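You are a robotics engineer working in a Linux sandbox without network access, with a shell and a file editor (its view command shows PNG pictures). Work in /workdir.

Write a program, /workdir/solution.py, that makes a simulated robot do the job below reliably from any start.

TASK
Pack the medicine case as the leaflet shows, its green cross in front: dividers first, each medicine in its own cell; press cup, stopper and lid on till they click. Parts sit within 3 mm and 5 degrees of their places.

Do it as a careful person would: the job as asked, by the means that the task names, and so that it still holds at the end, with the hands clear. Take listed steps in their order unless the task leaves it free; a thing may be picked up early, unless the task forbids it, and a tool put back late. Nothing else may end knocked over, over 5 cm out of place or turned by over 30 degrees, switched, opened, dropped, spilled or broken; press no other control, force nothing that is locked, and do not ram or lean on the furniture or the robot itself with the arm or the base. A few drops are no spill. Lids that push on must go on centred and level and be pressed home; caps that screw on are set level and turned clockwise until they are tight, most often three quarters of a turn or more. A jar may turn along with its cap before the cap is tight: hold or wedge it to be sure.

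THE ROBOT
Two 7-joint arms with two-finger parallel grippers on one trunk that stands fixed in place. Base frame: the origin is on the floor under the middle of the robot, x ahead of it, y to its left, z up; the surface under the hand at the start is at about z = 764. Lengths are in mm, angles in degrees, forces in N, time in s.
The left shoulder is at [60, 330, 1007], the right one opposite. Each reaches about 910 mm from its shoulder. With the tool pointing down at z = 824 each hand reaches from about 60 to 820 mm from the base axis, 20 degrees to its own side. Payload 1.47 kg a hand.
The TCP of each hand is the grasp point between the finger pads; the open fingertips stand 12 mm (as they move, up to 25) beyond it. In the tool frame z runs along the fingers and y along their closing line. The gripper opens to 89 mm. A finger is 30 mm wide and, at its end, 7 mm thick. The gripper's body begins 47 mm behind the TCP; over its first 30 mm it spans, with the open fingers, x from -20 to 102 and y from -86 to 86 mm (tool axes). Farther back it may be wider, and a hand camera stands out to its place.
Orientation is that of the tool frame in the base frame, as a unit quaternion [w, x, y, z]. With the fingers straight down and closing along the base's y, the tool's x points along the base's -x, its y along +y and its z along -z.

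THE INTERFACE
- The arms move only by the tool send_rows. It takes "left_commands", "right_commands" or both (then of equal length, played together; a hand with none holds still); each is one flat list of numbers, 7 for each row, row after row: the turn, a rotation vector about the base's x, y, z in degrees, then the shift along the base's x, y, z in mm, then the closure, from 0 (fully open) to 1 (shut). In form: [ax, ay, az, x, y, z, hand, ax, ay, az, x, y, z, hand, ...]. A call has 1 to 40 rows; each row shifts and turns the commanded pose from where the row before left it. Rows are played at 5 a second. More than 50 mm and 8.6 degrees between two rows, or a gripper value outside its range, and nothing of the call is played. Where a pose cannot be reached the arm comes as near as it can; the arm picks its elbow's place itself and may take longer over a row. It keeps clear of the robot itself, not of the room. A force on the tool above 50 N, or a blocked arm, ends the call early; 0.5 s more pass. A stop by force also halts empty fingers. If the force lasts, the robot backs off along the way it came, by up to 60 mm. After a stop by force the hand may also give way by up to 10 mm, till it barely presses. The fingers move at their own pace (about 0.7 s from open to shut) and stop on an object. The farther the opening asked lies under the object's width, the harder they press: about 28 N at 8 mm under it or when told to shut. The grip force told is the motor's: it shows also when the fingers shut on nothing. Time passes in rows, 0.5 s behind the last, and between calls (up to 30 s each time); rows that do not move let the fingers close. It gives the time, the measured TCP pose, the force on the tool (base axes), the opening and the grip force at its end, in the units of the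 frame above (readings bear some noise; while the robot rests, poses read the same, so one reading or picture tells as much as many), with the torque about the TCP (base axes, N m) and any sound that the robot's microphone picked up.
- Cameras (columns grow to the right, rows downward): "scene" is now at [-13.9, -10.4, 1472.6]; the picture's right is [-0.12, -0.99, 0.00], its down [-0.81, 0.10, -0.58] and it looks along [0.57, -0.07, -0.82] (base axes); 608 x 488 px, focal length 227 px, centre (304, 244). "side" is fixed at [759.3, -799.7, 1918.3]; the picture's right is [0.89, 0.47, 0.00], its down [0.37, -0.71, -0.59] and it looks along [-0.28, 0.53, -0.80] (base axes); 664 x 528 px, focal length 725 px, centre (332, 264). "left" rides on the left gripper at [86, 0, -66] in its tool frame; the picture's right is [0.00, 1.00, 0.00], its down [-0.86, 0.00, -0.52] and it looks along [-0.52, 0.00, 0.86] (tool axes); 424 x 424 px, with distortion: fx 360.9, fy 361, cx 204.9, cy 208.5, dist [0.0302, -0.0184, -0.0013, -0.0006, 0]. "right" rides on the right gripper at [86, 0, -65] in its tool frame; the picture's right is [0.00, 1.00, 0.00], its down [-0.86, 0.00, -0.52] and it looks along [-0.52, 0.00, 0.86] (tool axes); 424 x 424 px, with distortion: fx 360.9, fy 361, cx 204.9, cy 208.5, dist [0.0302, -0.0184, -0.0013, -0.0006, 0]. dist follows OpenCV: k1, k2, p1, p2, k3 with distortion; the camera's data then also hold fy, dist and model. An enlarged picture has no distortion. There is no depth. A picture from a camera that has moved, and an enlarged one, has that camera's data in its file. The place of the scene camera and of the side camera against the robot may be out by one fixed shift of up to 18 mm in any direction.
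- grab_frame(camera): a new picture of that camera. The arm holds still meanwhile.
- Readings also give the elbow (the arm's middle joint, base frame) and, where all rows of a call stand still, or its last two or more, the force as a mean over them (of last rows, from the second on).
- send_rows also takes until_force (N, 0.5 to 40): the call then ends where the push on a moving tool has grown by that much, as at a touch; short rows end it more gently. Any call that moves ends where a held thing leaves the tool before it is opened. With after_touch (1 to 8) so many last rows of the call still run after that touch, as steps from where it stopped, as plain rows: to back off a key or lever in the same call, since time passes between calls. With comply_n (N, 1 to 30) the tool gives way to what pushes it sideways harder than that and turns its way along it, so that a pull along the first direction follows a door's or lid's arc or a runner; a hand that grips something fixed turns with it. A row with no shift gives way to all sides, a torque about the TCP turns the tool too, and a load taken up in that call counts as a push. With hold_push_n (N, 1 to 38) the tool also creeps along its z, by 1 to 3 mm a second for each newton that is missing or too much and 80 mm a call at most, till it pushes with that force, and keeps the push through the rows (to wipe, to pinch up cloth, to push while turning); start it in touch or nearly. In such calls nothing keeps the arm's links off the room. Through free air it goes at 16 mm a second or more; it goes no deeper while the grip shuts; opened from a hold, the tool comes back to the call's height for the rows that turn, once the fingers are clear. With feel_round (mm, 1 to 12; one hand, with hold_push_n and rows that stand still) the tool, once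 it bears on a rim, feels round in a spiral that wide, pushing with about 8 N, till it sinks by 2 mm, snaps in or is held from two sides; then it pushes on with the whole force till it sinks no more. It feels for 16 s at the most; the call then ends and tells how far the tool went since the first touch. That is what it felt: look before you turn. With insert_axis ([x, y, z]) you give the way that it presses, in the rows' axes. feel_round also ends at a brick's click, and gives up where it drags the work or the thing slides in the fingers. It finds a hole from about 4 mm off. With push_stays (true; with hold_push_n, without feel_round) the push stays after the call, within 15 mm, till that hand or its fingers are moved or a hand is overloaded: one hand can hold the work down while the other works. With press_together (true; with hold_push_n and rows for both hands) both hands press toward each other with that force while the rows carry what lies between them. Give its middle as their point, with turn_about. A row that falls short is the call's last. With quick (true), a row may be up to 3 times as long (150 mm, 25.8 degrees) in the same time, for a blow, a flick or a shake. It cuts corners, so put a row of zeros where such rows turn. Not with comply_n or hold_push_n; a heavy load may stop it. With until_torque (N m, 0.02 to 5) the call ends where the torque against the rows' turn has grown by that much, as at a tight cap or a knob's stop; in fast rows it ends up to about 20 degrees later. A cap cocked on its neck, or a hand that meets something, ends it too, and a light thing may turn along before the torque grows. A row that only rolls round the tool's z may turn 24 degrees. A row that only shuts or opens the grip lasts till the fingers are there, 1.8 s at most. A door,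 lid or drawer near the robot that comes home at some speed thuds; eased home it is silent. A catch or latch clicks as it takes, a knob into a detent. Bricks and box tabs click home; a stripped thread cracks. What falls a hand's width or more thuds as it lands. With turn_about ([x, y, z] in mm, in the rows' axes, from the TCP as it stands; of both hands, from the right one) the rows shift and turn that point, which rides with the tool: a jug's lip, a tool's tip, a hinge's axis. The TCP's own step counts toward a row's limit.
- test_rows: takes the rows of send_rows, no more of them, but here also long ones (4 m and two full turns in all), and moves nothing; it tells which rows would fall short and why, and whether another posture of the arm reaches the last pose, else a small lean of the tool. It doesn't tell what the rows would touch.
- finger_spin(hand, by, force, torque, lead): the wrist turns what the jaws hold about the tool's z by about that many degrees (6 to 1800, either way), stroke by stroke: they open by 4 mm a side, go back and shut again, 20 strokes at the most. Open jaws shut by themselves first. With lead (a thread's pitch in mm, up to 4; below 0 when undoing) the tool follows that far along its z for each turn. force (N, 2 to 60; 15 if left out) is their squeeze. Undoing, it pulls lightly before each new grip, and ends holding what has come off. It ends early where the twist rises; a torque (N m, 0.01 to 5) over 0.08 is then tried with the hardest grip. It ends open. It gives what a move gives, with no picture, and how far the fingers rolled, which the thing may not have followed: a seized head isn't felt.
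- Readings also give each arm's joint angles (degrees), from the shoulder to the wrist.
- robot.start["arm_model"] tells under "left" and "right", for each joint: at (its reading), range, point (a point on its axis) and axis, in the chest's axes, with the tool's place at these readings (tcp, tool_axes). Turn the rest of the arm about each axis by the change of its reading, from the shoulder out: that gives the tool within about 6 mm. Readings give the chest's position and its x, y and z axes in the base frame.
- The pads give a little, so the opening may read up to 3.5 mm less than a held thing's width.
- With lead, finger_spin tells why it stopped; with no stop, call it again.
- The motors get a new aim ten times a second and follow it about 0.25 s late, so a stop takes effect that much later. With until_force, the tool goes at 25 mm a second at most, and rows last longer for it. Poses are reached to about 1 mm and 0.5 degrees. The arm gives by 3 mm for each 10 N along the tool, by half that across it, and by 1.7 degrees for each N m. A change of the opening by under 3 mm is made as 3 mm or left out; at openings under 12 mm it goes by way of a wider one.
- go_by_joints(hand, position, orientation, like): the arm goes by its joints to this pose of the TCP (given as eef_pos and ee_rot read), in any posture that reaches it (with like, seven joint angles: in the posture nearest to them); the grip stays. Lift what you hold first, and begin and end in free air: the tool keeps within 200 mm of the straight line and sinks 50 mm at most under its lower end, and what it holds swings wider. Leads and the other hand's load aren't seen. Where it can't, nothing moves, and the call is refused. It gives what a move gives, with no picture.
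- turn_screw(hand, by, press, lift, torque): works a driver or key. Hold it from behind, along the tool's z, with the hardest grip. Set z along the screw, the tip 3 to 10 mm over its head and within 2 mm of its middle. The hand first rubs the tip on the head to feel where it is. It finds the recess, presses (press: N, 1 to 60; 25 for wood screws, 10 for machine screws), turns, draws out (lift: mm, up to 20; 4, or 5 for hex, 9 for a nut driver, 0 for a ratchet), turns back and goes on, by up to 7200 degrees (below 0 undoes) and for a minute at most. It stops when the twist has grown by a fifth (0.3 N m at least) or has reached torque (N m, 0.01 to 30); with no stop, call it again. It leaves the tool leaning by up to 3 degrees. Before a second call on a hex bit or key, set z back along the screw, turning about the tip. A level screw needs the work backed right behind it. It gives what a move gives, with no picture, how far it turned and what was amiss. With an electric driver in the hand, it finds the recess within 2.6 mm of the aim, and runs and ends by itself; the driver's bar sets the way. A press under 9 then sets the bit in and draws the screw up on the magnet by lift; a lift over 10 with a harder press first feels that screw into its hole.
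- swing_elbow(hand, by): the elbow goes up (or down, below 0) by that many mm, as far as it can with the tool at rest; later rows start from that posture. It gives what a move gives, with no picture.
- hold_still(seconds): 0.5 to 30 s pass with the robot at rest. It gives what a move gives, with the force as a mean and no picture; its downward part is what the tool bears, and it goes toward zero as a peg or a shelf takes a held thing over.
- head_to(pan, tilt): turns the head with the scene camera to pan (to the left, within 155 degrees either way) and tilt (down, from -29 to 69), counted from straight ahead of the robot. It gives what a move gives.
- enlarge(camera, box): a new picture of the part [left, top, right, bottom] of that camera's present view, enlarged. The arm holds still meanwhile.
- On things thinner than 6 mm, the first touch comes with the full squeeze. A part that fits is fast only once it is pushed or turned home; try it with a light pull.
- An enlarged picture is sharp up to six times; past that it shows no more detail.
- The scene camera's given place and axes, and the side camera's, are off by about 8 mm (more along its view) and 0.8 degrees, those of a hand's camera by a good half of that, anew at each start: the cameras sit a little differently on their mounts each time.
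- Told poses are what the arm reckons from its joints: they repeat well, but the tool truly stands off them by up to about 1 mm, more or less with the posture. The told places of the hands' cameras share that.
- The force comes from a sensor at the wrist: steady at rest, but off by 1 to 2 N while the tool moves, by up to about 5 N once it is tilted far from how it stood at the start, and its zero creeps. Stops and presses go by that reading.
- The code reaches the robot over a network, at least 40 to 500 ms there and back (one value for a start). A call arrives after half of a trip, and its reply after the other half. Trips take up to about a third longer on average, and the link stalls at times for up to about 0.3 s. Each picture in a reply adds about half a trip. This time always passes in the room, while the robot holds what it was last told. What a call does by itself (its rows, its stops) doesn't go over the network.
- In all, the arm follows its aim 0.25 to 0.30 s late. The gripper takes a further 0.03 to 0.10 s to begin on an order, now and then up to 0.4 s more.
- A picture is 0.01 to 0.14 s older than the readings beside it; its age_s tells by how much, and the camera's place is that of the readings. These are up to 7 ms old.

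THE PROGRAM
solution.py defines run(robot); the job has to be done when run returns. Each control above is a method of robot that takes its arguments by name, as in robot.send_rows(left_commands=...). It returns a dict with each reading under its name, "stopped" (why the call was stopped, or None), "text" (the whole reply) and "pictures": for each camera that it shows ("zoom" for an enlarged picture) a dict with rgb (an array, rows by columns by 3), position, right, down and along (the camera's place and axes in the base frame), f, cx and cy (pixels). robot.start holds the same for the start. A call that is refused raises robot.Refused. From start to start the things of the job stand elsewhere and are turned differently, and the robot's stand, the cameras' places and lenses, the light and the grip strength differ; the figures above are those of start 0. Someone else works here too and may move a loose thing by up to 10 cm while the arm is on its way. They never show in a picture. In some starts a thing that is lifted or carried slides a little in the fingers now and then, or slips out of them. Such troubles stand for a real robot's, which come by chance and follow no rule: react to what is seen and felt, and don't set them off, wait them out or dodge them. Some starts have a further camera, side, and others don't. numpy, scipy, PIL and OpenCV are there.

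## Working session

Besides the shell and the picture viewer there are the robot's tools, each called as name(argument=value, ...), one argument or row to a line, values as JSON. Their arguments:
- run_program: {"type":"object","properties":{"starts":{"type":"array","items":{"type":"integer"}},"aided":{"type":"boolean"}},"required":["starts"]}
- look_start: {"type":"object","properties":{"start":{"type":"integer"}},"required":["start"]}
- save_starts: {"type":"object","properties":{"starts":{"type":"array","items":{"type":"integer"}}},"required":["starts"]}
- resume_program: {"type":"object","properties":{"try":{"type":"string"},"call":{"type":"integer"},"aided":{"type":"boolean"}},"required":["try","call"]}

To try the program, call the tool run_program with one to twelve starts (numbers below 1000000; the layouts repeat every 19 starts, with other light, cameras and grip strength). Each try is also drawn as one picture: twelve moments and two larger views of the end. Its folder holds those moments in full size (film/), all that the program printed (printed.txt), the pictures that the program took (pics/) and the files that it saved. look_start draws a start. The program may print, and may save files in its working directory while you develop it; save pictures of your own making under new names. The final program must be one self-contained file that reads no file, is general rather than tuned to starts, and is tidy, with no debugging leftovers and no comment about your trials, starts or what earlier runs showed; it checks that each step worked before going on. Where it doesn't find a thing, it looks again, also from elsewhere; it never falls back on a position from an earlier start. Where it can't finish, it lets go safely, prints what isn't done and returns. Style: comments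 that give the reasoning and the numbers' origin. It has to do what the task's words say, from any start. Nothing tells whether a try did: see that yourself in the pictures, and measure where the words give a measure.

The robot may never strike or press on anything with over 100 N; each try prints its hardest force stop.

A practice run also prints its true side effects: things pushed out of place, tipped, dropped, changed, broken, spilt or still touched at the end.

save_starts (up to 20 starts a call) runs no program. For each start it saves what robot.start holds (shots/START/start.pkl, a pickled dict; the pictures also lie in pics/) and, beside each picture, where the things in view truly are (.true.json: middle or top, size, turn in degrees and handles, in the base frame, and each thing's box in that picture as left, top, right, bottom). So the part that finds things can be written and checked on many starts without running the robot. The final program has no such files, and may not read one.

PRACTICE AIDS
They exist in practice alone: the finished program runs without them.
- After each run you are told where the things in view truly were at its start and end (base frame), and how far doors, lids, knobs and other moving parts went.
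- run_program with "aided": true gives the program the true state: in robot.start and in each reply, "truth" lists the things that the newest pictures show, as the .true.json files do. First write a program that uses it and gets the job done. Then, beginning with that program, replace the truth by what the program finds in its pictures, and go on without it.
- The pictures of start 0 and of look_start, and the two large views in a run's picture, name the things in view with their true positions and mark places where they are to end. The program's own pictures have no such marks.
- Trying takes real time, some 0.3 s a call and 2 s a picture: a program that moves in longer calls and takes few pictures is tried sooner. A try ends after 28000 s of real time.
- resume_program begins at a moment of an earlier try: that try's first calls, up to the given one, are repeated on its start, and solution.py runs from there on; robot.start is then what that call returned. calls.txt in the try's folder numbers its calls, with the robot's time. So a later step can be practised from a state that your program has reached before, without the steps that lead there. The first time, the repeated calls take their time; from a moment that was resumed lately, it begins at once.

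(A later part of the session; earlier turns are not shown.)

```bash
cd /workdir; cat src/h_job.py
```

```text
# ------------------------------------------------------------------------- choosing the grip

HOVER = 45.0                # takes the fingertips clear of any part that they held
CARRY = 100.0               # takes a held part clear of the tallest medicine, which is 77 mm
APART = 170.0               # from so far back along its tool, a hand comes to the other one

# A tool pose at a part: its cost, the pose, the part's pose (as turned) and the fingers' opening.
Stance = collections.namedtuple("Stance", "cost tool at opening")
# How to move a part: the arm, its hold, its Stance for taking, and where the part is to go.
Plan = collections.namedtuple("Plan", "cost arm hold take goal")


def way_out(tool):
    """Upward, as nearly as the fingers can go without moving sideways against the part."""
    return unit(Z - tool[:3, 1] * tool[2, 1])


def lean_cost(tools):
    """A tool works best pointing down and closing level; past 76 and 46 degrees it is no use."""
    lean = np.degrees(np.arccos(np.clip(-tools[..., 2, 2], -1, 1)))
    slope = np.degrees(np.arcsin(np.clip(np.abs(tools[..., 2, 1]), 0, 1)))
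    return np.where((lean < 76) & (slope < 46), (lean / 22) ** 1.5 + (slope / 10) ** 2, np.inf)


def alike(part, T):
    """The poses that the part's symmetry makes the same as T."""
    if part.kind == "round" and tilt(T) > 0.5:      # so that at one of them the fingers close level
        T = T @ pose(R=turn(Z, heading(T[2, :2])))
    return T @ part.symmetries


def resting(part, R, spot):
    """The part turned by R, with its middle over the spot and its lowest point as high as that."""
    middle = R @ part.shape.middle
    return pose(spot - [middle[0], middle[1], (part.shape.points @ R[2]).min()], R)


class Planner(Workcell):

    def goal(self, part):
        return (self.case @ self.front if part.base is None else part.base.pose) @ part.goal

    def stance(self, arm, part, T, hold, grip, obstacles, lift, bound=np.inf):
        """The best Stance to have the part at T in this grip, if one costs less than `bound`.

        The arm must also reach the pose that lies `lift` above it.
        """
        ats = alike(part, T)
        costs, best = lean_cost(ats @ grip), None
        fences = [(CLUTTER, self.case), self.parked_bodies[self.other(arm)]]
        for k in np.argsort(costs):
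            if costs[k] >= bound:
                break
            tool = ats[k] @ grip
            joints = arm.posture(tool)
            if joints is None:
                continue
            # What has been tried before is less promising than something new.
            cost = costs[k] + arm.strain(tool, joints) + 1.5 * sum(
                np.linalg.norm(difference(tool, earlier)) < 12 for earlier in part.tried)
            above = shifted(tool, way_out(tool) * lift)
            joints_above = arm.posture(above) if cost < bound else None
            if joints_above is None or self.room(arm, above, joints_above, fences, 60, 25) < 25:
                continue
            # The fingers open 9 mm a side where they can, else less; while the opening is small,
            # their tips stand lower.
            for extra, penalty in ((18, 0), (9, 1), (5, 2.5)):
                opening, room = min(max(hold.width + extra, 14), FULL_OPENING), 6
                for rise, width in ((0, hold.width), (0, opening), (20, opening), (40, opening)):
                    if room > 1.2 and cost + penalty + 0.5 * (6 - room) < bound:
                        T = shifted(tool, way_out(tool) * rise)
                        room = self.room(arm, T, joints, obstacles, width, room)
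                if room > 1.2 and cost + penalty + 0.5 * (6 - room) < bound:
                    best = Stance(cost + penalty + 0.5 * (6 - room), tool, ats[k], opening)
                    bound = best.cost
        return best

    def plans(self, part, T, goals, arms):
        """For each goal that the part can be brought to from T, the best Plan; None is mid-air."""
        obstacles, ats = self.obstacles(part), alike(part, T)
        ways = [(hold.cost + 3 * (arm is not arms[0]), arm, hold, grip)
                for arm in arms for hold, grip in part.grips]
        floor = np.array([cost + lean_cost(ats @ grip).min() for cost, _, _, grip in ways])

        @functools.lru_cache(maxsize=None)
        def take(k):
            return self.stance(ways[k][1], part, T, *ways[k][2:], obstacles, HOVER)

        for goal in goals:
            best, bound = None, np.inf
            least = floor + [0 if goal is None else lean_cost(alike(part, goal) @ grip).min()
                             for *_, grip in ways]
            for k in np.argsort(least):
                if least[k] >= bound:
                    break
                if take(k):
                    cost, arm, hold, grip = ways[k]
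                    cost += take(k).cost
                    if goal is not None:
                        put = self.stance(arm, part, goal, hold, grip, obstacles, CARRY,
                                          bound - cost)
                        cost += put.cost if put else np.inf
                    if cost < bound:
                        best, bound = Plan(cost, arm, hold, take(k), goal), cost
            if best:
                yield best

    def free_spots(self, part, near):
        """Points on the board with room for the part, the nearest first."""
        def roomy(spot):
            if part.kind == "lid":      # it is long, and always set down the same way round
                return clearance(spot + LID.surface, things, 21) > 20
            return clearance(spot[None] + Z * 10, things, 150) > part.shape.radius + 15

        things = self.things(part) + [(BLOCKS, self.case)]
        spots = [apply(self.case, [x, y, 0])
                 for x in range(-70, 190, 35) for y in range(-375, 380, 50)]
        return sorted(filter(roomy, spots), key=lambda spot: np.linalg.norm(spot - near))

    def ways_home(self, part):
        """Plans that bring the part to its place, or into a better pose for that; best first.

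        A fallen part is stood up on a free spot, unless it can go home with little lean. Failing
        that it is laid on its side, brought nearer, or handed to the other hand.
        """
        near = apply(part.pose, part.shape.middle)
        arms = self.arms_by_distance(near)
        handy = np.array([480, arms[0].side * 230, near[2]])    # where that arm can lean every way
        spots = self.free_spots(part, (near + handy) / 2)[:28:2]
        direct = list(self.plans(part, part.pose, [self.goal(part)], arms))
        yield from (plan for plan in direct if plan.cost < 9 or tilt(part.pose) < 45)
        if part.kind != "divider":
            for plan in self.plans(part, part.pose, [pose(spot) for spot in spots], arms):
                if any(self.plans(part, plan.goal, [self.goal(part)], arms)):
                    yield plan
        yield from direct
        if part.kind in ("round", "carton") and tilt(part.pose) > 10:
            sides = [turn(Z, yaw) @ turn(axis, 90) for axis in (Y, X) for yaw in range(0, 360, 45)]
            lying = [resting(part, R, spot) for spot in spots[::3] for R in sides]
            for plan in self.plans(part, part.pose, lying, arms):
                spot = np.r_[apply(plan.goal, part.shape.middle)[:2], self.case[2, 3]]
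                if any(self.plans(part, plan.goal, [pose(spot)], arms)):
                    yield plan
            handier = [resting(part, part.pose[:3, :3], spot)
                       for spot in self.free_spots(part, handy)[:8]
                       if np.linalg.norm(spot - handy) < np.linalg.norm(near - handy) - 60]
            yield from self.plans(part, part.pose, handier, arms)
        if tilt(part.pose) > 10:
            yield from self.plans(part, part.pose, [None], arms)

    def drags(self, part):
        """Clear, level shifts of the part; first those that end where it can be taken."""
        def is_open(shift):
            off_board = BOARD.distance(apply(inverse(self.case), middle + shift) * [1, 1, 0])
            return off_board < farthest and clearance(points + shift, obstacles, 1) > touching

        def cost(shift):
            tried = sum(np.linalg.norm((middle + shift - T[:3, 3])[:2]) < 25 for T in part.tried)
            return np.linalg.norm(shift) - clearance(points + shift, others, 45) + 200 * tried

        # Raised a little, so that what the part lies on doesn't count as being in its way.
        points, middle = apply(part.pose, part.shape.surface) + 3 * Z, part.last_seen
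        obstacles, others = self.obstacles(part), self.things(part) + [(BLOCKS, self.case)]
        farthest = 1 if points[:, 2].min() > self.case[2, 3] else 60    # it is on the table then
        touching, shifts = clearance(points, obstacles, 1) - 3, []
        for yaw in range(0, 360, 10):
            way = np.outer(range(10, 220, 10), turn(Z, yaw) @ X)
            shifts += list(itertools.takewhile(is_open, way))[2::3]
        arms, shifts = self.arms_by_distance(middle), sorted(shifts, key=cost)[:36]
        for shift in shifts:    # the part may lag behind, so a little less has to do
            if any(self.plans(part, shifted(part.pose, 0.8 * shift), [None], arms)):
                yield shift
        yield from shifts

    def meeting(self, giver):
        """Where a hand shall offer its part: its pose, and the other hand's hold and grip."""
        def misses_giver(hold, grip):
            stages = ((grip, hold.width + 18), (grip @ pose(-Z * HOVER), FULL_OPENING))
            return all(clearance(apply(T, gripper(round(width))[2]), hand, 9) > 8
                       for T, width in stages)

        part, taker, obstacles = giver.held, self.other(giver), self.obstacles()
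        hand = [(gripper(round(giver.opening + 18))[1], inverse(giver.in_hand))]
        grips, options = [], []
        for hold, grip in part.grips:
            put = self.stance(taker, part, self.goal(part), hold, grip, obstacles, CARRY)
            grips += [(put.cost + hold.cost, hold, turned) for turned in part.symmetries @ grip
                      if put and misses_giver(hold, turned)]
        # Each hand leans in from its own side, above a free spot.
        middle = np.array([450, 0, self.case[2, 3]])
        spots = self.free_spots(part, middle)[:12:4] + [middle]
        for (k, spot), height, yaw, lean, roll in itertools.product(
                enumerate(spots), (130, 200), (-30, 0, 30), (35, 45, 55), range(0, 360, 30)):
            R = pointing_down(taker.side * 90 + yaw, lean) @ turn(Z, roll)
            offer = pose(spot + Z * height, R)
            for cost, hold, grip in grips:
                tool = offer @ giver.in_hand @ grip
                askew = angle_between(tool[:3, 2], giver.side * Y - Z)
                options.append((cost + k + height / 60 + askew / 10, offer, tool, hold, grip))
        for _, offer, tool, hold, grip in sorted(options, key=lambda item: item[0])[:1500]:
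            far = tool @ pose(-Z * APART)
            poses = ((giver, offer), (giver, offer @ pose(-Z * APART)), (taker, tool), (taker, far))
            if all(self.fits(arm, T, obstacles, 25) for arm, T in poses):
                body = giver.body(giver.posture(offer))
                if self.room(taker, far, taker.posture(far), [body], FULL_OPENING, 25) >= 25:
                    return offer, hold, grip
        raise Trouble(f"the {part.name} can't be handed over")


# ---------------------------------------------------------------------------------- the job

NEAR_ENOUGH, STRAIGHT_ENOUGH = 2.0, 3.5     # of the 3 mm and 5 degrees; the rest is for measuring
HARDEST_PUSH = 46.5                         # push fits take up to 45 N; at 50 N the robot stops
ROUNDS_A_PART, ROUNDS_IN_ALL = 16, 100      # a slip and standing the part up again take three
PATIENCE = 1800.0                           # seconds for one part; a plain round takes under 100


class Job(Planner):

    reviewed = False        # whether the medicines have been checked since anything last fell

    # ---- taking

    def close_on(self, arm, part, hold, stance):
        """Goes in from where the hand hovers and closes the fingers; backs out if that fails."""
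        hover = arm.aim
        arm.open_to(stance.opening)
        met = arm.bumps(stance.tool)
        if not met:
            if hold.bite < 0:
                arm.move(stance.tool @ pose(Z * 6), step=1, touch=2.5)
            arm.open_to(hold.width - hold.squeeze)
        self.note("closed", part, met, arm.opening, float(arm.reading("gripper_force")), difference(arm.pose, stance.tool))
        if met or not arm.grips(hold):
            arm.open_to(stance.opening)
            arm.move(hover, step=15)
            raise Trouble(f"the fingers did not get hold of the {part.name}")
        arm.held, arm.hold, arm.in_hand = part, hold, inverse(arm.aim) @ stance.at

    def take(self, part, plan):
        """Takes the part and lifts it; False if it is the lid, and proves fast on the case."""
        arm, tool = plan.arm, plan.take.tool
        part.tried.append(tool)
        hover = shifted(tool, way_out(tool) * HOVER)
        self.open_wide(arm)
        if not self.fits(arm, hover, self.obstacles(), 6):
            arm.open_to(plan.take.opening)
        self.travel(arm, hover)
        # A last look from just above: someone may have moved it.
        view = self.picture(arm)
        seen = refit(part, part.pose, [view], free(3, 0.5, 0, 1), self.things(part))
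        self.note("hover", part, seen)
        before, now = apply(part.pose, part.shape.middle), apply(seen.pose, part.shape.middle)
        across = np.cross(now - before, unit(before - view.eye))    # one view tells little of depth
        if merit(seen) < 0.55 or np.linalg.norm(across) > 3.5:
            raise Trouble(f"the {part.name} is not where it was")
        self.close_on(arm, part, plan.hold, plan.take)
        part.packed = False
        # The lid weighs 1.3 N, and 7 N with the full case hanging on it: a light pull tells.
        if (part.kind == "lid" and self.is_home(part, slack=5)
                and arm.move(shifted(tool, Z * 8), step=1, touch=4.5)):
            arm.move(tool, step=2)
            self.let_go(arm, plan.take.opening)
            part.packed = part.clicked = True
            return False
        arm.move(shifted(tool, Z * 8), shifted(tool, Z * 16), shifted(tool, Z * HOVER), step=15)
        return True

    def hand_over(self, giver):
        """Passes the held part to the other hand, and returns that arm."""
        part, taker = giver.held, self.other(giver)
        offer, hold, grip = self.meeting(giver)
        self.travel(giver, offer)
        self.open_wide(taker)
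        self.travel(taker, offer @ giver.in_hand @ grip @ pose(-Z * APART), alone=False)
        far = taker.aim
        try:
            self.measure_held(giver, self.both_views(giver, zoom=1))
            at = giver.pose @ giver.in_hand
            taker.move(at @ grip @ pose(-Z * HOVER), step=20)
< truncated lines 283-380 >
...else (None, 8)
        high = next((z for z in range(30, 100, 10) if clearance(
            apply(shifted(put.at, Z * z), part.shape.surface), self.obstacles(), 20) >= 20), 100)
        self.travel(arm, shifted(put.tool, Z * high))
        part.tried.append(put.tool)
        zoom = self.watch(arm, put.at)
        tool = self.line_up(arm, zoom, put, turned)
        joints = arm.posture(tool, margin=0.3)
        if joints is None or self.room(arm, tool, joints, self.obstacles(), put.opening) < 0.3:
            raise Trouble(f"the {part.name} has slid too far in the fingers")
        if arm.bumps(shifted(tool, Z * high), shifted(tool, Z * entry)):
            arm.move(shifted(tool, Z * high), step=15)
            raise Trouble(f"the {part.name} met something on its way down")
        clicks, is_divider = self.link.clicks, part.kind == "divider"
        for dither in (0 * X, X, -X, Y, -Y):
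            tool = shifted(self.line_up(arm, zoom, put, turned), 0.7 * dither)
            arm.move(shifted(tool, Z * entry))
            unloaded = arm.force[2]
            # A stop within 5 mm is the floor or the seat. A divider that is well into its slots
            # finds the rest of the way once it is let go.
            if self.slide_down(arm, tool, 2.5 if is_divider else 5) < (22 if is_divider else 5):
                break
            arm.move(shifted(arm.aim, Z * (tool[2, 3] + entry - arm.aim[2, 3])), step=10)
        else:
            arm.move(shifted(tool, Z * high), step=15)
            raise Trouble(f"the {part.name} does not go in")
        if part.clicks and for_good:    # under a harder push it would slide between the pads
            self.press(arm, unloaded, 0.9 * arm.reading("gripper_force"), tool[2, 3] - 3, clicks)
        part.pose = tool @ arm.in_hand
        self.let_go(arm, put.opening)
        if for_good:
            self.open_wide(arm)
            # The click may come only as the fingers open.
            part.clicked = part.clicks and self.link.clicks > clicks
            self.inspect([self.joined(part)], self.both_views(arm, zoom))

    def let_go(self, arm, opening):
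        arm.held.last_seen = apply(arm.held.pose, arm.held.shape.middle)
        arm.held = None
        arm.open_to(opening)
        arm.move(shifted(arm.aim, way_out(arm.aim) * HOVER), step=10)

    # ---- pressing home

    def press(self, arm, unloaded, most, lowest, clicks):
        """Pushes ever harder, till a click, `most` N or the height `lowest`; returns the push.

        Under the push the arm gives by 0.3 to 1 mm a newton, and not only upward: left alone it
        would drag the part sideways. So each step allows for what the arm gave at the last.
        """
        at, push = arm.aim, 0.0
        for _ in range(14):
            if self.link.clicks > clicks or push > most - 1 or at[2, 3] < lowest:
                break
            given = difference(arm.pose, arm.aim)
            if push < 3:
                aim = shifted(arm.aim, -Z * 2.5)
            else:
                aim = nudged(at, -given * min(2 * push, push + 8, most) / push)
            arm.move(aim, aim, step=2)
            at, push = pose([*at[:2, 3], arm.pose[2, 3]], at[:3, :3]), arm.force[2] - unloaded
            self.note("press", None, round(push, 1), round(at[2, 3] - lowest - 4, 1), difference(arm.pose, at), arm.force[:2], self.link.clicks - clicks)
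        arm.move(at, step=3)
        return push

    def poke(self, part, points, rise):
        """Brings shut fingertips `rise` over the first of the points; there has to be room for them
        at each. Returns the arm and its pose with the tips at that point."""
        over = points[0] + Z * rise
        for arm in self.arms_by_distance(over):
            turns, back = [pointing_down(yaw) for yaw in range(0, 360, 45)], arm.aim[:3, :3].T
            for R in sorted(turns, key=lambda R: np.linalg.norm(turn_vector(R @ back))):
                tools = [pose(point + Z * fingertip(0), R) for point in [over, *points]]
                postures = [arm.posture(T, margin=0.6) for T in tools]
                if all(joints is not None for joints in postures) and all(
                        self.room(arm, T, joints, self.obstacles(part), 1) > 2
                        for T, joints in zip(tools, postures)):
                    arm.open_to(0)
                    self.travel(arm, tools[0])
                    return arm, tools[1]
        raise Trouble(f"the fingertips can't get at the {part.name}")

    def press_with_fingertips(self, part):
        """Presses on the part's top with shut fingers, which can push harder than a grip holds."""
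        arm, tool = self.poke(part, [apply(part.pose, Z * part.shape.points[:, 2].max())], 25)
        unloaded, clicks, part.borne = arm.force[2], self.link.clicks, 0.0
        if arm.move(shifted(tool, Z * -10), step=2, touch=4):
            part.borne = self.press(arm, unloaded, HARDEST_PUSH, tool[2, 3] - 8, clicks)
        arm.move(shifted(tool, Z * 25), step=10)
        part.clicked = self.link.clicks > clicks
        self.joined(part)

    # ---- checking

    def is_home(self, part, slack=0.0):
        """Whether the part is at its place, or no more than `slack` above it."""
        goal = self.goal(part)
        off = apply(part.pose, part.shape.middle) - apply(goal, part.shape.middle)
        self.note("off", part, off, turn_between(part, part.pose, goal))
        # What sits in slots or has clicked on is held true, and only has to be at the right one.
        # The rest is judged less strictly with each try, as each brings the risk of a slip.
        held_true = part.kind == "divider" or part.clicks
        near = 4.5 if held_true else min(NEAR_ENOUGH + 0.1 * len(part.tried), 2.7)
        if part.kind == "divider":      # its ends are hidden, so it is poorly measured lengthwise
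            off -= 0.6 * (off @ goal[:3, 1]) * goal[:3, 1]
        return (np.linalg.norm(off[:2]) < near and -4 < off[2] < 2.8 + slack
                and turn_between(part, part.pose, goal) < STRAIGHT_ENOUGH + slack)

    @staticmethod
    def joined(part):
        """The part, or once it has clicked onto a bottle, that bottle with it."""
        if part.clicked and part.base:
            part.base.join(part)
            return part.base
        return part

    def settle(self, part):
        """Notes whether the part, as just measured, is packed."""
        part.packed = self.is_home(part) and (part.clicked or not part.clicks)

    def inspect(self, parts, views):
        """Checks parts that should be at their places; what isn't surely so gets a closer look."""
        self.follow_case(views)
        for part in parts:
            seen = best_fit(part, [part.pose], views, self.things(part))
            self.note("inspect", part, seen)
            part.packed = False
            if convincing(seen):
                part.pose = seen.pose
                self.settle(part)

    # ---- trouble

    def set_aside(self, arm):
        """Sets the held part down by feel, as it is held; on a free spot if one can be reached."""
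        part = arm.held
        R = (arm.aim @ arm.in_hand)[:3, :3]
        for spot in self.free_spots(part, arm.aim[:3, 3])[:8]:
            above = resting(part, R, spot + Z * 40) @ inverse(arm.in_hand)
            if self.fits(arm, above, self.obstacles(), CLEAR):
                with contextlib.suppress(Trouble):
                    self.travel(arm, above)
                    break
        lowest = apply(arm.aim @ arm.in_hand, part.shape.points)[:, 2].min()
        arm.move(shifted(arm.aim, Z * (self.table - 6 - lowest)), step=3, touch=4)
        part.pose = arm.pose @ arm.in_hand
        self.let_go(arm, arm.hold.width + 12)

    def recover(self):
        """Frees the hands after trouble. What has slipped out is looked for under the hand."""
        for arm in self.arms:
            if arm.held and arm.grips(arm.hold):
                with contextlib.suppress(Trouble):
                    self.set_aside(arm)
            if arm.held:
                part, arm.held = arm.held, None
                part.hunches = [T for T in (part.pose, self.goal(part))
                                if np.linalg.norm((T - arm.pose)[:2, 3]) < 100]
                part.pose, part.last_seen = None, apply(arm.pose @ arm.in_hand, part.shape.middle)
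                part.fell, self.reviewed = True, False
                arm.open_to(arm.hold.width + 12)
                with contextlib.suppress(Trouble):
                    arm.move(shifted(arm.aim, Z * HOVER), step=15)

    def drag(self, part):
        """Draws a part into the open, with the fingertips on its top; False if there is no way."""
        heights = apply(part.pose, part.shape.points)[:, 2]
        top = np.r_[part.last_seen[:2], heights.max() + 3]
        for shift in self.drags(part):
            with contextlib.suppress(Trouble):
                arm, tool = self.poke(part, np.linspace(top, top + shift, 8), 40)
                break
        else:
            return False
        part.tried.append(shifted(tool, shift))
        if arm.move(shifted(tool, -Z * (np.ptp(heights) + 6)), step=2, touch=3):
            part.pose, part.last_seen = None, part.last_seen + shift
            # The rows that stand still give the push a second to build up.
            arm.move(*[arm.aim] * 5, shifted(arm.aim, shift), step=3, hold_push_n=5.0)
        arm.move(shifted(arm.aim, Z * 70), step=15)
        arm.aim = arm.pose      # the robot has moved its aim to keep up the push
        return True

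    def move_away(self, part, point):
        """Sets the part down on a free spot well away from the point; False if there is no way."""
        self.locate(part)
        spots = [pose(spot) for spot in self.free_spots(part, part.last_seen)
                 if np.linalg.norm(spot - point) > 150]
        arms = self.arms_by_distance(part.last_seen)
        plan = next(self.plans(part, part.pose, spots[:14], arms), None)
        if plan and self.take(part, plan):
            self.put(plan.arm, plan.goal, for_good=False)
        return plan is not None

    def make_room(self, part):
        """For a part that the fingers can't get at: gets it and its neighbours apart."""
        def gap(other):
            return clearance(apply(other.pose, other.shape.surface), [part.thing], 60)

        in_the_case = in_case(self.case, part.last_seen)
        near = [p for p in self.parts if p is not part and p.pose is not None and gap(p) < 60
                and (in_the_case or not p.packed)]
        for other in near:      # the short dividers are alike, so another of them may go first
            if other.shape is part.shape and not other.packed and tilt(other.pose) < 10:
                return self.advance(other)
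        movable = sorted((p for p in near if p.kind != "divider"), key=gap)
        remedies = [functools.partial(self.move_away, p, part.last_seen) for p in movable[:3]]
        if not in_the_case:     # a medicine would tip or roll, so for those it is the last resort
            low = part.kind == "divider" or part.base
            remedies.insert(0 if low else len(remedies), functools.partial(self.drag, part))
        if not any(remedy() for remedy in remedies):
            raise Trouble(f"there is no way to take the {part.name}")

    # ---- the steps

    def advance(self, part):
        """Measures the part and does the next thing that it needs."""
        self.find_strays()
        self.locate(part)
        if part.borne and part.borne > HARDEST_PUSH - 2 and self.is_home(part):
            part.clicked = True     # unheard, but no push fit takes more
        self.settle(self.joined(part))
        if part.packed:
            return
        if part.clicks and part.borne is None and self.is_home(part, slack=5):
            return self.press_with_fingertips(part)
        part.clicked, part.borne = False, None
        plan = next(self.ways_home(part), None)
        if plan is None:
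            return self.make_room(part)
        goal = self.goal(part)
        for_good = plan.goal is None or np.allclose(plan.goal, goal)
        self.note("plan", part, plan.arm.name, round(plan.cost, 1), plan.hold.width, for_good, plan.goal is None,
                  round(angle_between(plan.take.tool[:3, 2], -Z)))
        if not self.take(part, plan):
            return
        if plan.goal is None:
            self.put(self.hand_over(plan.arm), goal, for_good)
        else:
            self.put(plan.arm, plan.goal, for_good)

    def review(self, lid):
        """Later work may have shifted the medicines, and the lid will hide them: checks them all.

        A lid that has fallen onto them comes off first; one that fell into place has missed them.
        """
        medicines = [p for p in self.parts if p.kind != "divider" and not p.clicks]
        filled_case = [(CASE, self.case)] + [p.thing for p in medicines]
        if lid.fell:
            self.locate(lid)
        if not lid.fell or clearance(apply(lid.pose, LID.surface), filled_case, 9) > 5:
            self.inspect(medicines, self.look_into_case())
        elif not self.is_home(lid, slack=5) and self.move_away(lid, self.case[:3, 3]):
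            return
        self.reviewed = True

    def pack(self):
        """Works on the first part that isn't packed, round after round, until none is left."""
        self.get_ready()
        self.survey()
        part = None
        for _ in range(ROUNDS_IN_ALL):
            waiting = [p for p in self.parts if not p.packed]
            if not waiting:
                return
            # A part that has had to make room for another goes back in after that one.
            if part is not waiting[0] and (part not in waiting or part.kind == "lid"):
                part, rounds, began = waiting[0], 0, self.link.readings["t"]
            rounds += 1
            if rounds > ROUNDS_A_PART or self.link.readings["t"] > began + PATIENCE:
                break
            try:
                if part.kind == "lid" and not self.reviewed:
                    self.review(part)
                else:
                    self.advance(part)
            except Trouble as trouble:
                print(f"{part.name}: {trouble}")
                self.recover()
        raise Trouble(f"the {part.name} could not be packed")

    def stand_clear(self):
        """Sets down whatever is still held, and takes both hands away."""
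        with contextlib.suppress(Trouble):
            self.recover()
        for arm in self.arms:
            with contextlib.suppress(Trouble):
                self.park(arm)


def run(robot):
    job = Job(robot)
    try:
        job.pack()
    except Exception as error:      # whatever went wrong, the hands have to let go safely
        print(f"Stopped: {error}")
    if job.case is not None:
        job.stand_clear()
    left = [part.name for part in job.parts if not part.packed]
    print("Not done: " + ", ".join(left) if left else "The case is packed and shut.")
```

```bash
cd /workdir; sed -n 278,385p src/h_job.py
```

```text
        far = taker.aim
        try:
            self.measure_held(giver, self.both_views(giver, zoom=1))
            at = giver.pose @ giver.in_hand
            taker.move(at @ grip @ pose(-Z * HOVER), step=20)
            view = self.picture(taker)
            at = fit(part.shape, at, [view], free(1.5, 1.5, 0.5, 0.5), self.things())[0]
            self.close_on(taker, part, hold, Stance(0, at @ grip, at, hold.width + 18))
        except Trouble:
            taker.move(far, step=20)
            raise
        giver.held = None
        giver.open_to(giver.hold.width + 18)
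        giver.move(giver.aim @ pose(-Z * 20), giver.aim @ pose(-Z * APART), step=20)
        self.park(giver)
        return taker

    # ---- placing

    def watch(self, arm, goal):
        """Brings the other hand's camera to see the held part from the side; returns its zoom."""
        part, tool = arm.held, goal @ inverse(arm.in_hand)
        points = np.vstack([apply(shifted(goal, Z * z), part.shape.surface[::7])
                            for z in (part.entry, 80)])
        screens = self.things() + [(gripper(round(arm.opening))[1], shifted(tool, Z * 80))]

        def cost(sight):    # a view along that of the holding hand, or edge on, adds nothing
            return (max(0, 60 - angle_between(sight, tool[:3, :3] @ CAMERA_ALONG)) / 9
                    + (part.kind == "divider") * 12 * max(0, 0.45 - abs(sight @ goal[:3, 0])))

        beside = [arm.body(), arm.body(arm.posture(tool, margin=0))]
        self.open_wide(self.other(arm))
        for distance in (420, 520):
            try:
                self.face(self.other(arm), points, distance, 52, cost, screens, beside)
                return 0.55 * distance / (part.shape.radius + 45)
            except Trouble:
                pass
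        return None

    def both_views(self, arm, zoom):
        return [self.picture(arm)] + ([self.picture(self.other(arm), zoom)] if zoom else [])

    def measure_held(self, arm, views):
        """Finds how the part sits in the fingers now. Between the pads it can slide and swing."""
        part, tool, others = arm.held, arm.pose, self.things()
        freedom = np.kron(np.eye(2), tool[:3, :3]) * [4, 1.2, 4, 1, 5, 1]

        def fitted(in_hand):
            return refit(part, tool @ in_hand, views, freedom, others)

        best = fitted(arm.in_hand)
        slid = difference(inverse(tool) @ best.pose, arm.in_hand)
        if best.edges < 0.5 or np.abs(slid).max() > 2.5:
            pivot = pose(apply(arm.in_hand, arm.hold.point))
            for x, z, swing in itertools.product((-6, 0, 6), (0, 7), (-24, -12, 0, 12, 24)):
                slip = nudged(pivot, np.array([x, 0, z, 0, swing, 0])) @ inverse(pivot)
                best = max(best, fitted(slip @ arm.in_hand), key=merit)
        self.note("held", part, best, difference(inverse(tool) @ best.pose, arm.in_hand))
        if merit(best) < 0.55 or not arm.grips(arm.hold):
            raise Trouble(f"the {part.name} is not to be seen in the fingers")
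        arm.in_hand = inverse(tool) @ best.pose

    def line_up(self, arm, zoom, put, turned):
        """The tool's pose that sets the held part down truly; `turned` is None for a free spot.

        What the part goes onto is refitted in the same views, so that the arms' errors cancel.
        """
        part, views = arm.held, self.both_views(arm, zoom)
        if turned is not None:
            self.follow_case(views, [(part.shape, arm.pose @ arm.in_hand)])
        self.measure_held(arm, views)
        if turned is None:
            return put.at @ inverse(arm.in_hand)
        if part.base:
            others = self.things(part.base) + [(part.shape, arm.pose @ arm.in_hand)]
            part.base.pose = fit(*part.base.thing, views, free(2, 0.3, 0, 0), others)[0]
        return self.goal(part) @ turned @ inverse(arm.in_hand)

    def slide_down(self, arm, tool, enough):
        """Lowers the held part by feel, till it is within `enough` of `tool` or gets no farther.

        Where it rubs on its guides, the hand gives way to their push and goes on. Returns the
        height that is left.
        """
        unloaded, left, touch = arm.force, np.inf, 4
        while True:
            way = [shifted(tool, Z * z) for z in range(5, -6, -1) if z < left]
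            arm.move(*way, step=2.5, touch=touch)
            before, left, touch = left, arm.pose[2, 3] - tool[2, 3], 7
            self.note("down", arm.held, left, arm.force - unloaded, difference(arm.pose, tool))
            if left < enough or before - left < 0.7:
                return left
            aside = arm.pose[:3, 3] - tool[:3, 3] + np.clip(0.25 * (arm.force - unloaded), -1, 1)
            tool = shifted(tool, aside * [1, 1, 0])

    def put(self, arm, goal, for_good):
        """Carries the held part over the goal, lines it up by sight, and sets it down by feel."""
        part = arm.held
        put = self.stance(arm, part, goal, arm.hold, inverse(arm.in_hand), self.obstacles(), CARRY)
        if put is None:
            raise Trouble(f"the {part.name} can't be set down the way it is held")
        turned, entry = (inverse(goal) @ put.at, part.entry + 4) if for_good else (None, 8)
        high = next((z for z in range(30, 100, 10) if clearance(
            apply(shifted(put.at, Z * z), part.shape.surface), self.obstacles(), 20) >= 20), 100)
        self.travel(arm, shifted(put.tool, Z * high))
        part.tried.append(put.tool)
        zoom = self.watch(arm, put.at)
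```

```bash
cd /workdir; cat src/a_head.py src/b_shapes.py src/c_vision.py
```

```text
"""Packs the medicine case: dividers, back row, stopper and cup, front row, lid.

Every part has a small solid model. A part is found by its colour, and measured by fitting the
model's edges to pictures from the hand cameras, which are first calibrated on the case itself.
Each part is measured where it stands, again in the fingers just above its place, and once more
after it is let go; whatever is not as it should be is picked up and placed anew.

Lengths are in mm, angles in degrees, forces in N. A pose is a 4 x 4 matrix.
"""
import collections
import contextlib
import functools
import itertools
import math

import cv2
import numpy as np
from scipy.optimize import least_squares
from scipy.spatial import ConvexHull
from scipy.spatial.transform import Rotation

X, Y, Z = np.eye(3)


class Trouble(Exception):
    """A step did not go as it should; the caller looks at the scene again and decides."""


# ------------------------------------------------------------------------------------ poses

def unit(v):
    return v / np.maximum(np.linalg.norm(v, axis=-1, keepdims=True), 1e-9)


def turn(axis, degrees):
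    return Rotation.from_rotvec(np.asarray(axis, float) * degrees, degrees=True).as_matrix()


def turn_vector(R):
    return Rotation.from_matrix(R).as_rotvec(degrees=True)


def angle_between(a, b):
    return math.degrees(math.acos(np.clip(unit(a) @ unit(b), -1, 1)))


def pose(p=(0, 0, 0), R=np.eye(3)):
    T = np.eye(4)
    T[:3, :3], T[:3, 3] = R, p
    return T


def inverse(T):
    return pose(-T[:3, :3].T @ T[:3, 3], T[:3, :3].T)


def apply(T, points):
    return np.asarray(points, float) @ T[:3, :3].T + T[:3, 3]


def shifted(T, by):
    return pose(T[:3, 3] + by, T[:3, :3])


def nudged(T, step):
    """T shifted by step[:3] and turned about its own origin by step[3:], in the base's axes."""
    return pose(T[:3, 3] + step[:3], turn(step[3:], 1) @ T[:3, :3])


def difference(T, start):
    """The step for which nudged(start, step) is T."""
    return np.r_[T[:3, 3] - start[:3, 3], turn_vector(T[:3, :3] @ start[:3, :3].T)]


def heading(v):
    return math.degrees(math.atan2(v[1], v[0]))


def pointing_down(yaw, lean=0.0):
    """Tool axes with the camera on the side `yaw` and the fingers leaning toward that side."""
    return turn(Z, yaw) @ turn(Y, -lean) @ np.diag([1.0, -1.0, -1.0])


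# ----------------------------------------------------------------------------- solid models

class Solid:
    """The convex hull of some points, kept as planes (normal, offset) and as edge samples."""

    def __init__(self, points, colour=None):
        self.points, self.colour = np.array(points, float), colour
        self.hull = ConvexHull(self.points)
        self.planes = np.unique(self.hull.equations.round(5), axis=0)
        self.low, self.high = self.points.min(0), self.points.max(0)
        self.middle = (self.low + self.high) / 2
        self.radius = np.linalg.norm(self.points - self.middle, axis=1).max()

    def distance(self, points):
        """Distance from the surface, below 0 inside; on the safe side near corners."""
        return (points @ self.planes[:, :3].T + self.planes[:, 3]).max(-1)

    def hides(self, eye, points, shrink):
        """Whether the solid, made smaller by `shrink`, lies between the eye and each point."""
        at_eye = self.planes[:, :3] @ eye + self.planes[:, 3] + shrink
        slope = (points - eye) @ self.planes[:, :3].T
        crossing = -at_eye / np.where(np.abs(slope) < 1e-9, 1e-9, slope)
        enters = np.where(slope < 0, crossing, 0).max(1)
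        leaves = np.where(slope >= 0, crossing, 1).min(1)
        return np.maximum(enters, 0) < np.minimum(leaves, 1)

    def edge_samples(self, spacing):
        """Rows of (point, direction, normal of one face, normal of the other)."""
        normals, rows = self.hull.equations[:, :3], []
        for face, (corners, others) in enumerate(zip(self.hull.simplices, self.hull.neighbors)):
            for k, other in enumerate(others):
                if other > face and normals[face] @ normals[other] < 0.9999:
                    a, b = self.points[np.delete(corners, k)]
                    count = max(1, round(np.linalg.norm(b - a) / spacing))
                    rows += [np.r_[a + (b - a) * (i + 0.5) / count, unit(b - a),
                                   normals[face], normals[other]] for i in range(count)]
        return np.array(rows).reshape(-1, 4, 3)

    def surface(self, spacing):
        """Points all over the surface, about `spacing` apart, the corners among them."""
        points = []
        for a, b, c in self.points[self.hull.simplices]:
            n = math.ceil(np.linalg.norm([a - b, b - c, c - a], axis=1).max() / spacing)
            points += [(i * a + j * b + (n - i - j) * c) / n
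                       for i in range(n + 1) for j in range(n + 1 - i)]
        points = np.vstack([self.points, points])
        return points[np.unique(np.rint(points / spacing * 1.2), axis=0, return_index=True)[1]]


class Pipe(Solid):
    """A solid of revolution that is open at its top (`up` = 1) or foot (-1): one more edge."""

    def __init__(self, solid, bore, up):
        super().__init__(solid.points, solid.colour)
        self.bore, self.up = bore, up * Z

    def edge_samples(self, spacing):
        count = round(2 * math.pi * self.bore / spacing)
        around = np.linspace(0, 2 * math.pi, count, endpoint=False)
        mouth = self.up * (self.points @ self.up).max()
        rim = [[mouth + self.bore * r, np.cross(Z, r), self.up, unit(self.up - 0.6 * r)]
               for r in np.c_[np.cos(around), np.sin(around), 0 * around]]
        return np.vstack([super().edge_samples(spacing), rim])


def box(x, y, z, colour=None):
    """A box; each extent is a (from, to) pair, or a size about zero."""
    spans = [s if isinstance(s, tuple) else (-s / 2, s / 2) for s in (x, y, z)]
    return Solid(list(itertools.product(*spans)), colour)


def bevelled(x, y, z, bevel, colour):
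    """A box as above, with its edges bevelled."""
    plain = box(x, y, z)
    inward = bevel * np.sign(plain.middle - plain.points)
    return Solid(np.vstack([plain.points + inward * (1 - axis) for axis in (X, Y, Z)]), colour)


def frame(length_x, length_y, wall, z, colour):
    """The four walls of a rectangle with these outer lengths."""
    x, y = length_x / 2, length_y / 2
    return [box((-x, wall - x), length_y, z, colour), box((x - wall, x), length_y, z, colour),
            box(length_x - 2 * wall, (-y, wall - y), z, colour),
            box(length_x - 2 * wall, (y - wall, y), z, colour)]


def lathe(colour, *profile, sides=40):
    """A solid of revolution about z, from its (radius, height) points."""
    around = np.arange(sides) * 2 * math.pi / sides
    points = [(r * math.cos(a), r * math.sin(a), z) for r, z in profile for a in around]
    return Solid(points, colour)


def plate(*outline):
    """A piece of a divider, 3 mm thick in the y-z plane, from its (y, z) corners."""
    return Solid([(x, y, z) for y, z in outline for x in (-1.5, 1.5)], "teal")


class Shape:
    """A part's model: convex solids, with the origin under the middle of its foot."""

    def __init__(self, *solids, spacing=2.5):
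        self.solids, self.spacing = solids, spacing
        self.points = np.vstack([s.points for s in solids])
        self.middle = (self.points.min(0) + self.points.max(0)) / 2
        self.radius = np.linalg.norm(self.points - self.middle, axis=1).max()

    def surface(self):
        return np.vstack([s.surface(8) for s in self.solids])

    def samples(self):
        """The solids' edge samples, and the colour that goes with each."""
        samples = [s.edge_samples(self.spacing) for s in self.solids]
        colours = np.concatenate([[s.colour] * len(e) for s, e in zip(self.solids, samples)])
        samples = np.vstack(samples)
        # Where two solids meet flush there is no edge to see: of the four quarters round a
        # square edge, an even number is then filled.
        p, _, a, b = samples.transpose(1, 0, 2)
        filled = sum(self.distance(p + 0.2 * (i * a + j * b)) < 0 for i in (-1, 1) for j in (-1, 1))
        real = (np.abs((a * b).sum(1)) > 0.1) | (filled % 2 == 1)
        return samples[real], colours[real]

    def distance(self, points):
        return np.min([s.distance(points) for s in self.solids], axis=0)

    def edges(self, eye):
        """Creases and outlines that face the eye: point, direction, way out, outline's colour."""
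        samples, colours = self.samples
        p, along, a, b = samples.transpose(1, 0, 2)
        sight = unit(eye - p)
        faces_a, faces_b = (a * sight).sum(1) > 0, (b * sight).sum(1) > 0
        outline = faces_a != faces_b
        keep = outline | (faces_a & faces_b & ((a * b).sum(1) < 0.9))   # creases over 25 degrees
        return p[keep], along[keep], unit(a + b)[keep], np.where(outline, colours, None)[keep]


# A thing is a pair (shape, pose).

def hidden(eye, points, things, shrink):
    """Which of the points lie behind one of the things, each made smaller by `shrink`."""
    behind = np.zeros(len(points), bool)
    for shape, T in things:
        start, local = apply(inverse(T), eye), apply(inverse(T), points)
        sight = unit(local - start)
        for solid in shape.solids:
            to_middle = solid.middle - start
            near = to_middle @ to_middle - (sight @ to_middle) ** 2 < (solid.radius + 3) ** 2
            near &= ~behind
            if near.any():
                behind[near] = solid.hides(start, local[near], shrink)
    return behind


def clearance(points, things, enough):
    """The least distance of the points from the things, or `enough` if it is more."""
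    low, high = points.min(0), points.max(0)
    for shape, T in things:
        middle = apply(T, shape.middle)
        if np.linalg.norm(middle - np.clip(middle, low, high)) < shape.radius + enough:
            local = apply(inverse(T), points)
            for solid in shape.solids:
                near = local[((local > solid.low - enough) & (local < solid.high + enough)).all(1)]
                if len(near):
                    enough = min(enough, solid.distance(near).min())
    return enough

# ------------------------------------------------------------------------------------ seeing

# Middle and spread of the hue, least and most saturation and most brightness of the parts'
# colours, measured against the case's white. The wood has hue 25 to 31 and saturation under 0.52.
COLOURS = {"brown": (12, 13, 0.3, 2, 0.45), "orange": (23, 11, 0.64, 2, 9),
           "yellow": (46, 9, 0.55, 2, 9), "green": (114, 22, 0.25, 2, 9),
           "teal": (162, 24, 0.25, 2, 9), "blue": (219, 15, 0.3, 2, 9),
           "purple": (276, 24, 0.25, 2, 9), "pink": (341, 17, 0.27, 0.54, 9),
           "red": (1, 11, 0.53, 2, 9)}


class Camera:
    """What is learnt about one camera: its seat on its mount, its carrier's error, its white."""

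    def __init__(self, name):
        self.name, self.seat, self.offset = name, np.eye(4), np.eye(4)
        self.white = np.float32([200, 195, 185])        # warm white, until the case has been seen


class View:
    """One undistorted picture with its camera's pose, and the (shape, pose) of the grippers."""

    def __init__(self, picture, camera, grippers=()):
        self.camera, self.grippers = camera, list(grippers)
        self.error = np.eye(4)      # of the arm in this posture, if the picture shows it
        self.rgb = picture["rgb"].astype(np.float32)
        axes = np.array([picture["right"], picture["down"], picture["along"]]).T
        self.told = pose(picture["position"], Rotation.from_matrix(axes).as_matrix())
        self.f, self.centre = picture["f"], np.array([picture["cx"], picture["cy"]]) - 0.5
        self.size = np.array(self.rgb.shape[1::-1])
        # In logarithms an edge is as strong in shade as in light; the 14 keeps dark grain down.
        self.log = cv2.GaussianBlur(np.log(self.rgb + 14), (0, 0), 0.8)
        self.masks = {}

    @property
    def pose(self):
        return self.error @ self.camera.offset @ self.told @ self.camera.seat

    @property
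    def eye(self):
        return self.pose[:3, 3]

    def project(self, points, camera_pose=None):
        q = apply(inverse(self.pose if camera_pose is None else camera_pose), points)
        return self.centre + self.f * q[..., :2] / np.maximum(q[..., 2:], 1)

    def on_level(self, pixels, z):
        """Where the rays through these pixels meet the height z."""
        pixels = np.asarray(pixels, float)
        rays = np.c_[(pixels - self.centre) / self.f, np.ones(len(pixels))] @ self.pose[:3, :3].T
        return self.eye + rays * (z - self.eye[2]) / np.minimum(rays[:, 2:], -0.01)

    def pixels_per_mm(self, point):
        return self.f / max(apply(inverse(self.pose), point)[2], 1)

    def contains(self, pixels, border=0):
        return ((pixels >= border) & (pixels <= self.size - 1 - border)).all(-1)

    def mask(self, colour):
        """From 0 to 1 for each pixel: how surely it has this colour."""
        if colour not in self.masks:
            rgb = cv2.GaussianBlur(self.rgb + 1, (0, 0), 1.0) / self.camera.white
            hue, saturation, value = cv2.split(cv2.cvtColor(rgb, cv2.COLOR_RGB2HSV))
            if colour == "white":       # the tablecloth is pale too, but 8 % short of green
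                pinkness = (rgb[..., 0] + rgb[..., 2]) / 2 / rgb[..., 1] - 1
                tests = [(0.04 - np.abs(pinkness)) / 0.025, (0.22 - saturation) / 0.06,
                         (value - 0.35) / 0.1]
            else:
                middle, spread, dull, vivid, brightest = COLOURS[colour]
                tests = [(spread - np.abs((hue - middle + 180) % 360 - 180)) / 4,
                         (saturation - dull) / 0.08, (vivid - saturation) / 0.08,
                         (brightest - value) / 0.08, (value - 0.1) / 0.05]
            self.masks[colour] = np.clip(0.5 + np.min(tests, axis=0), 0, 1)
        return self.masks[colour]

    def silhouette(self, things):
        image = np.zeros(self.rgb.shape[:2], np.uint8)
        for shape, T in things:
            paint(image, self.project, shape, T)
        return image


def paint(image, project, shape, T):
    for solid in shape.solids:
        corners = np.clip(project(apply(T, solid.points)), -9000, 9000)
        cv2.fillConvexPoly(image, cv2.convexHull((corners * 8).astype(np.int32)), 1, shift=3)


def sample(image, pixels):
    pixels = pixels.astype(np.float32)
    return cv2.remap(image, pixels[..., 0], pixels[..., 1], cv2.INTER_LINEAR,
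                     borderMode=cv2.BORDER_REPLICATE)


def smooth_rows(rows, sigma):
    return cv2.GaussianBlur(rows, (2 * math.ceil(3 * sigma) + 1, 1), sigma,
                            borderType=cv2.BORDER_REPLICATE)


class Traces:
    """A model's visible edges in one view, and what the picture holds along a line across each.

    `strength[i, k]` tells how much the picture looks like an edge at `offsets[k]` pixels from the
    i-th edge point; `slopes[i]` how far that point moves across its edge as the pose is nudged.
    """

    def __init__(self, view, shape, T, others, reach):
        self.view, self.scale = view, view.pixels_per_mm(apply(T, shape.middle))
        local, along, outward, colours = shape.edges(apply(inverse(T), view.eye))
        points = apply(T, local)
        pixels = view.project(points)
        tangents = view.project(apply(T, local + along)) - pixels
        keep = view.contains(pixels, 3) & (np.linalg.norm(tangents, axis=1) > 0.15 * self.scale)
        keep[keep] = ~hidden(view.eye, points[keep], [(shape, T)], 0.25)
        keep[keep] = ~hidden(view.eye, points[keep], list(others) + view.grippers, -0.7)
        self.local, self.points, self.pixels = local[keep], points[keep], pixels[keep]
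        self.count, self.colours = int(keep.sum()), colours[keep]
        if not self.count:
            return
        tangents = unit(tangents[keep])
        normals = tangents[:, ::-1] * [1, -1]
        out = view.project(self.points + outward[keep] @ T[:3, :3].T) - self.pixels
        self.normals = normals * np.where((normals * out).sum(1) < 0, -1, 1)[:, None]
        self.half = int(reach * self.scale) + 6
        self.offsets = np.arange(-self.half, self.half + 1)
        self.line = self.pixels[:, None] + self.offsets[:, None] * self.normals[:, None]
        span = float(np.clip(0.5 * self.scale, 0.8, 2.5))    # averaging along the edge, for grain
        profile = sum(sample(view.log, self.line + k * span * tangents[:, None])
                      for k in (-1, 0, 1)) / 3
        self.gradient = np.linalg.norm(np.gradient(profile, axis=1), axis=2)
        # Wood grain and shading are soft slopes: only what stands out from its flanks counts.
        crisp = self.gradient - cv2.erode(self.gradient, np.ones((1, 7), np.uint8))
        self.strength = (crisp / (crisp + 0.03)).astype(np.float32)
        about = apply(T, shape.middle)
        moves = [np.broadcast_to(axis, self.points.shape) for axis in (X, Y, Z)]
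        moves += [np.cross(axis, self.points - about) * math.pi / 180 for axis in (X, Y, Z)]
        self.slopes = np.array([((view.project(self.points + 0.1 * m) - self.pixels)
                                 * self.normals).sum(1) * 10 for m in moves]).T

    def colour_steps(self, width):
        """High where the part's colour lies just inside an outline and not just outside it."""
        steps = np.zeros_like(self.strength)
        width = max(2, round(width * self.scale))
        kernel = np.r_[np.ones(width), 0, -np.ones(width)].astype(np.float32)[None] / width
        for colour in set(self.colours) - {None}:
            rows = self.colours == colour
            steps[rows] = cv2.filter2D(sample(self.view.mask(colour), self.line[rows]), -1, kernel,
                                       borderType=cv2.BORDER_REPLICATE)
        return steps

    def nearest_edges(self, within):
        """For each point: the offset (px) of the best edge `within` mm or so, and its worth."""
        g = self.gradient
        peaks = np.zeros(g.shape, bool)
        peaks[:, 1:-1] = (g[:, 1:-1] >= g[:, :-2]) & (g[:, 1:-1] > g[:, 2:])
        nearness = np.exp(-0.5 * (self.offsets / max(within * self.scale, 0.9)) ** 2)
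        worth = peaks * self.strength * nearness
        rows, k = np.arange(self.count), np.clip(worth.argmax(1), 1, len(self.offsets) - 2)
        left, top, right = g[rows, k - 1], g[rows, k], g[rows, k + 1]       # a parabola's peak
        fraction = np.clip((right - left) / (2 * (2 * top - left - right) + 1e-9), -0.5, 0.5)
        return self.offsets[k] + fraction, worth[rows, k]


def moved(shape, T, step):
    """T shifted by step[:3] and turned by step[3:] about the shape's middle."""
    about = apply(T, shape.middle)
    return nudged(pose(about), step) @ pose(-about) @ T


def fit(shape, T, views, freedom, others=(), search=True):
    """The pose near T at which the model's edges lie best on the pictures' edges, and how well.

    The columns of `freedom` (6 x n) are the steps by which T may be wrong. They are searched at
    random, ever more narrowly, for the best sum of edge and colour evidence; least squares on the
    nearest edges then finishes. The quality is the mean edge strength at the model's edges.
    """
    random, start = np.random.default_rng(0), T
    to_free = np.linalg.pinv(freedom)
    shifts, turns = np.linalg.norm(freedom.reshape(2, 3, -1), axis=1)
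    span = shifts + turns * shape.radius / 80       # a degree moves an edge by about radius / 80
    widest = span.max()

    def traces(reach):
        found = [Traces(view, shape, T, others, reach) for view in views]
        return [t for t in found if t.count > 5]

    def drift():
        return to_free @ np.r_[apply(T, shape.middle) - apply(start, shape.middle),
                               difference(T, start)[3:]]

    reach = widest
    while search and reach > 0.9:
        seen = traces(1.6 * reach)
        if not seen:
            return T, 0.0
        best, spread = np.zeros(len(span)), np.minimum(1, reach / span)
        for narrowing in (1, 0.5, 0.25):
            blur = max(reach * narrowing / 7, 0.2)
            tries = best + random.uniform(-1, 1, (700, len(span))) * spread * narrowing
            tries[0] = best
            score = -0.01 * ((tries + drift()) ** 2).sum(1)
            for t in seen:
                rows = np.arange(0, t.count, 1 + t.count // 220)
                width = max(blur * t.scale, 0.6)
                edges = cv2.dilate(t.strength, np.ones((1, 2 * int(width) + 1), np.uint8))
                evidence = smooth_rows(edges, width) + t.colour_steps(4 * blur)
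                k = np.rint(tries @ (t.slopes[rows] @ freedom).T).astype(int) + t.half
                score += evidence[rows, np.clip(k, 0, 2 * t.half)].mean(1) / len(seen)
            best = tries[score.argmax()]
        T = moved(shape, T, freedom @ best)
        reach *= 0.45
    for within in (0.9, 0.6, 0.4, 0.3):
        seen = traces(3 * within)
        if not seen:
            return T, 0.0
        A, b = [np.eye(len(span))], [-drift()]
        for t in seen:
            offset, worth = t.nearest_edges(within)
            weight = np.sqrt(worth) / max(0.4 * t.scale, 0.7)
            A.append(t.slopes @ freedom * weight[:, None])
            b.append(offset * weight)
        best = np.linalg.lstsq(np.vstack(A), np.concatenate(b), rcond=None)[0]
        T = moved(shape, T, freedom @ best)
    seen = traces(1)
    worth = [t.nearest_edges(0.4)[1] for t in seen]
    return T, float(np.concatenate(worth).mean()) if seen else 0.0


def free(shift, rise, tilt, yaw):
    """Freedom for `fit`, in the base's axes; what is given as 0 is held fixed."""
    steps = np.diag([shift, shift, rise, tilt, tilt, yaw]).astype(float)
    return steps[:, steps.any(0)]


def calibrate(shape, views, poses):
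    """Sets the cameras' seats and offsets from views of one fixed thing, and returns its pose.

    `poses` are the fits in the single views, which disagree as long as the seats are wrong. The
    unknowns are scaled by how wrong each may be, after the interface: a seat by 4 mm and 0.5
    degrees, an arm by 1 mm, each told pose by a little more; the thing stands level.
    """
    cameras, seen = list(dict.fromkeys(view.camera for view in views)), []
    for view, T in zip(views, poses):
        t = Traces(view, shape, T, (), 1)
        offset, worth = t.nearest_edges(0.4)
        pixels = t.pixels + offset[:, None] * t.normals
        seen.append((t.local, pixels, t.normals, np.sqrt(worth) * 0.7))
    scale = np.array([[30, 30, 30, 0.1, 0.1, 3]]
                     + [[4, 4, 4, 0.5, 0.5, 0.5], [1, 1, 1, 0, 0, 0]] * len(cameras)
                     + [[0.4, 0.4, 0.4, 0.1, 0.1, 0.1]] * len(views))
    start = pose(np.mean([T[:3, 3] for T in poses], axis=0), turn(Z, heading(poses[0][:3, 0])))

    def adopt(unknowns):
        steps = iter(unknowns.reshape(-1, 6) * scale)
        T = nudged(start, next(steps))
        for camera in cameras:
            camera.seat = nudged(np.eye(4), next(steps))
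            camera.offset = nudged(np.eye(4), next(steps))
        return T, steps

    def misfit(unknowns):
        (T, errors), rows = adopt(unknowns), [unknowns]
        for view, error, (local, pixels, normals, weight) in zip(views, errors, seen):
            expected = view.project(apply(T, local), nudged(view.pose, error))
            rows.append(((expected - pixels) * normals).sum(1) * weight)
        return np.concatenate(rows)

    return adopt(least_squares(misfit, np.zeros(scale.size)).x)[0]
```

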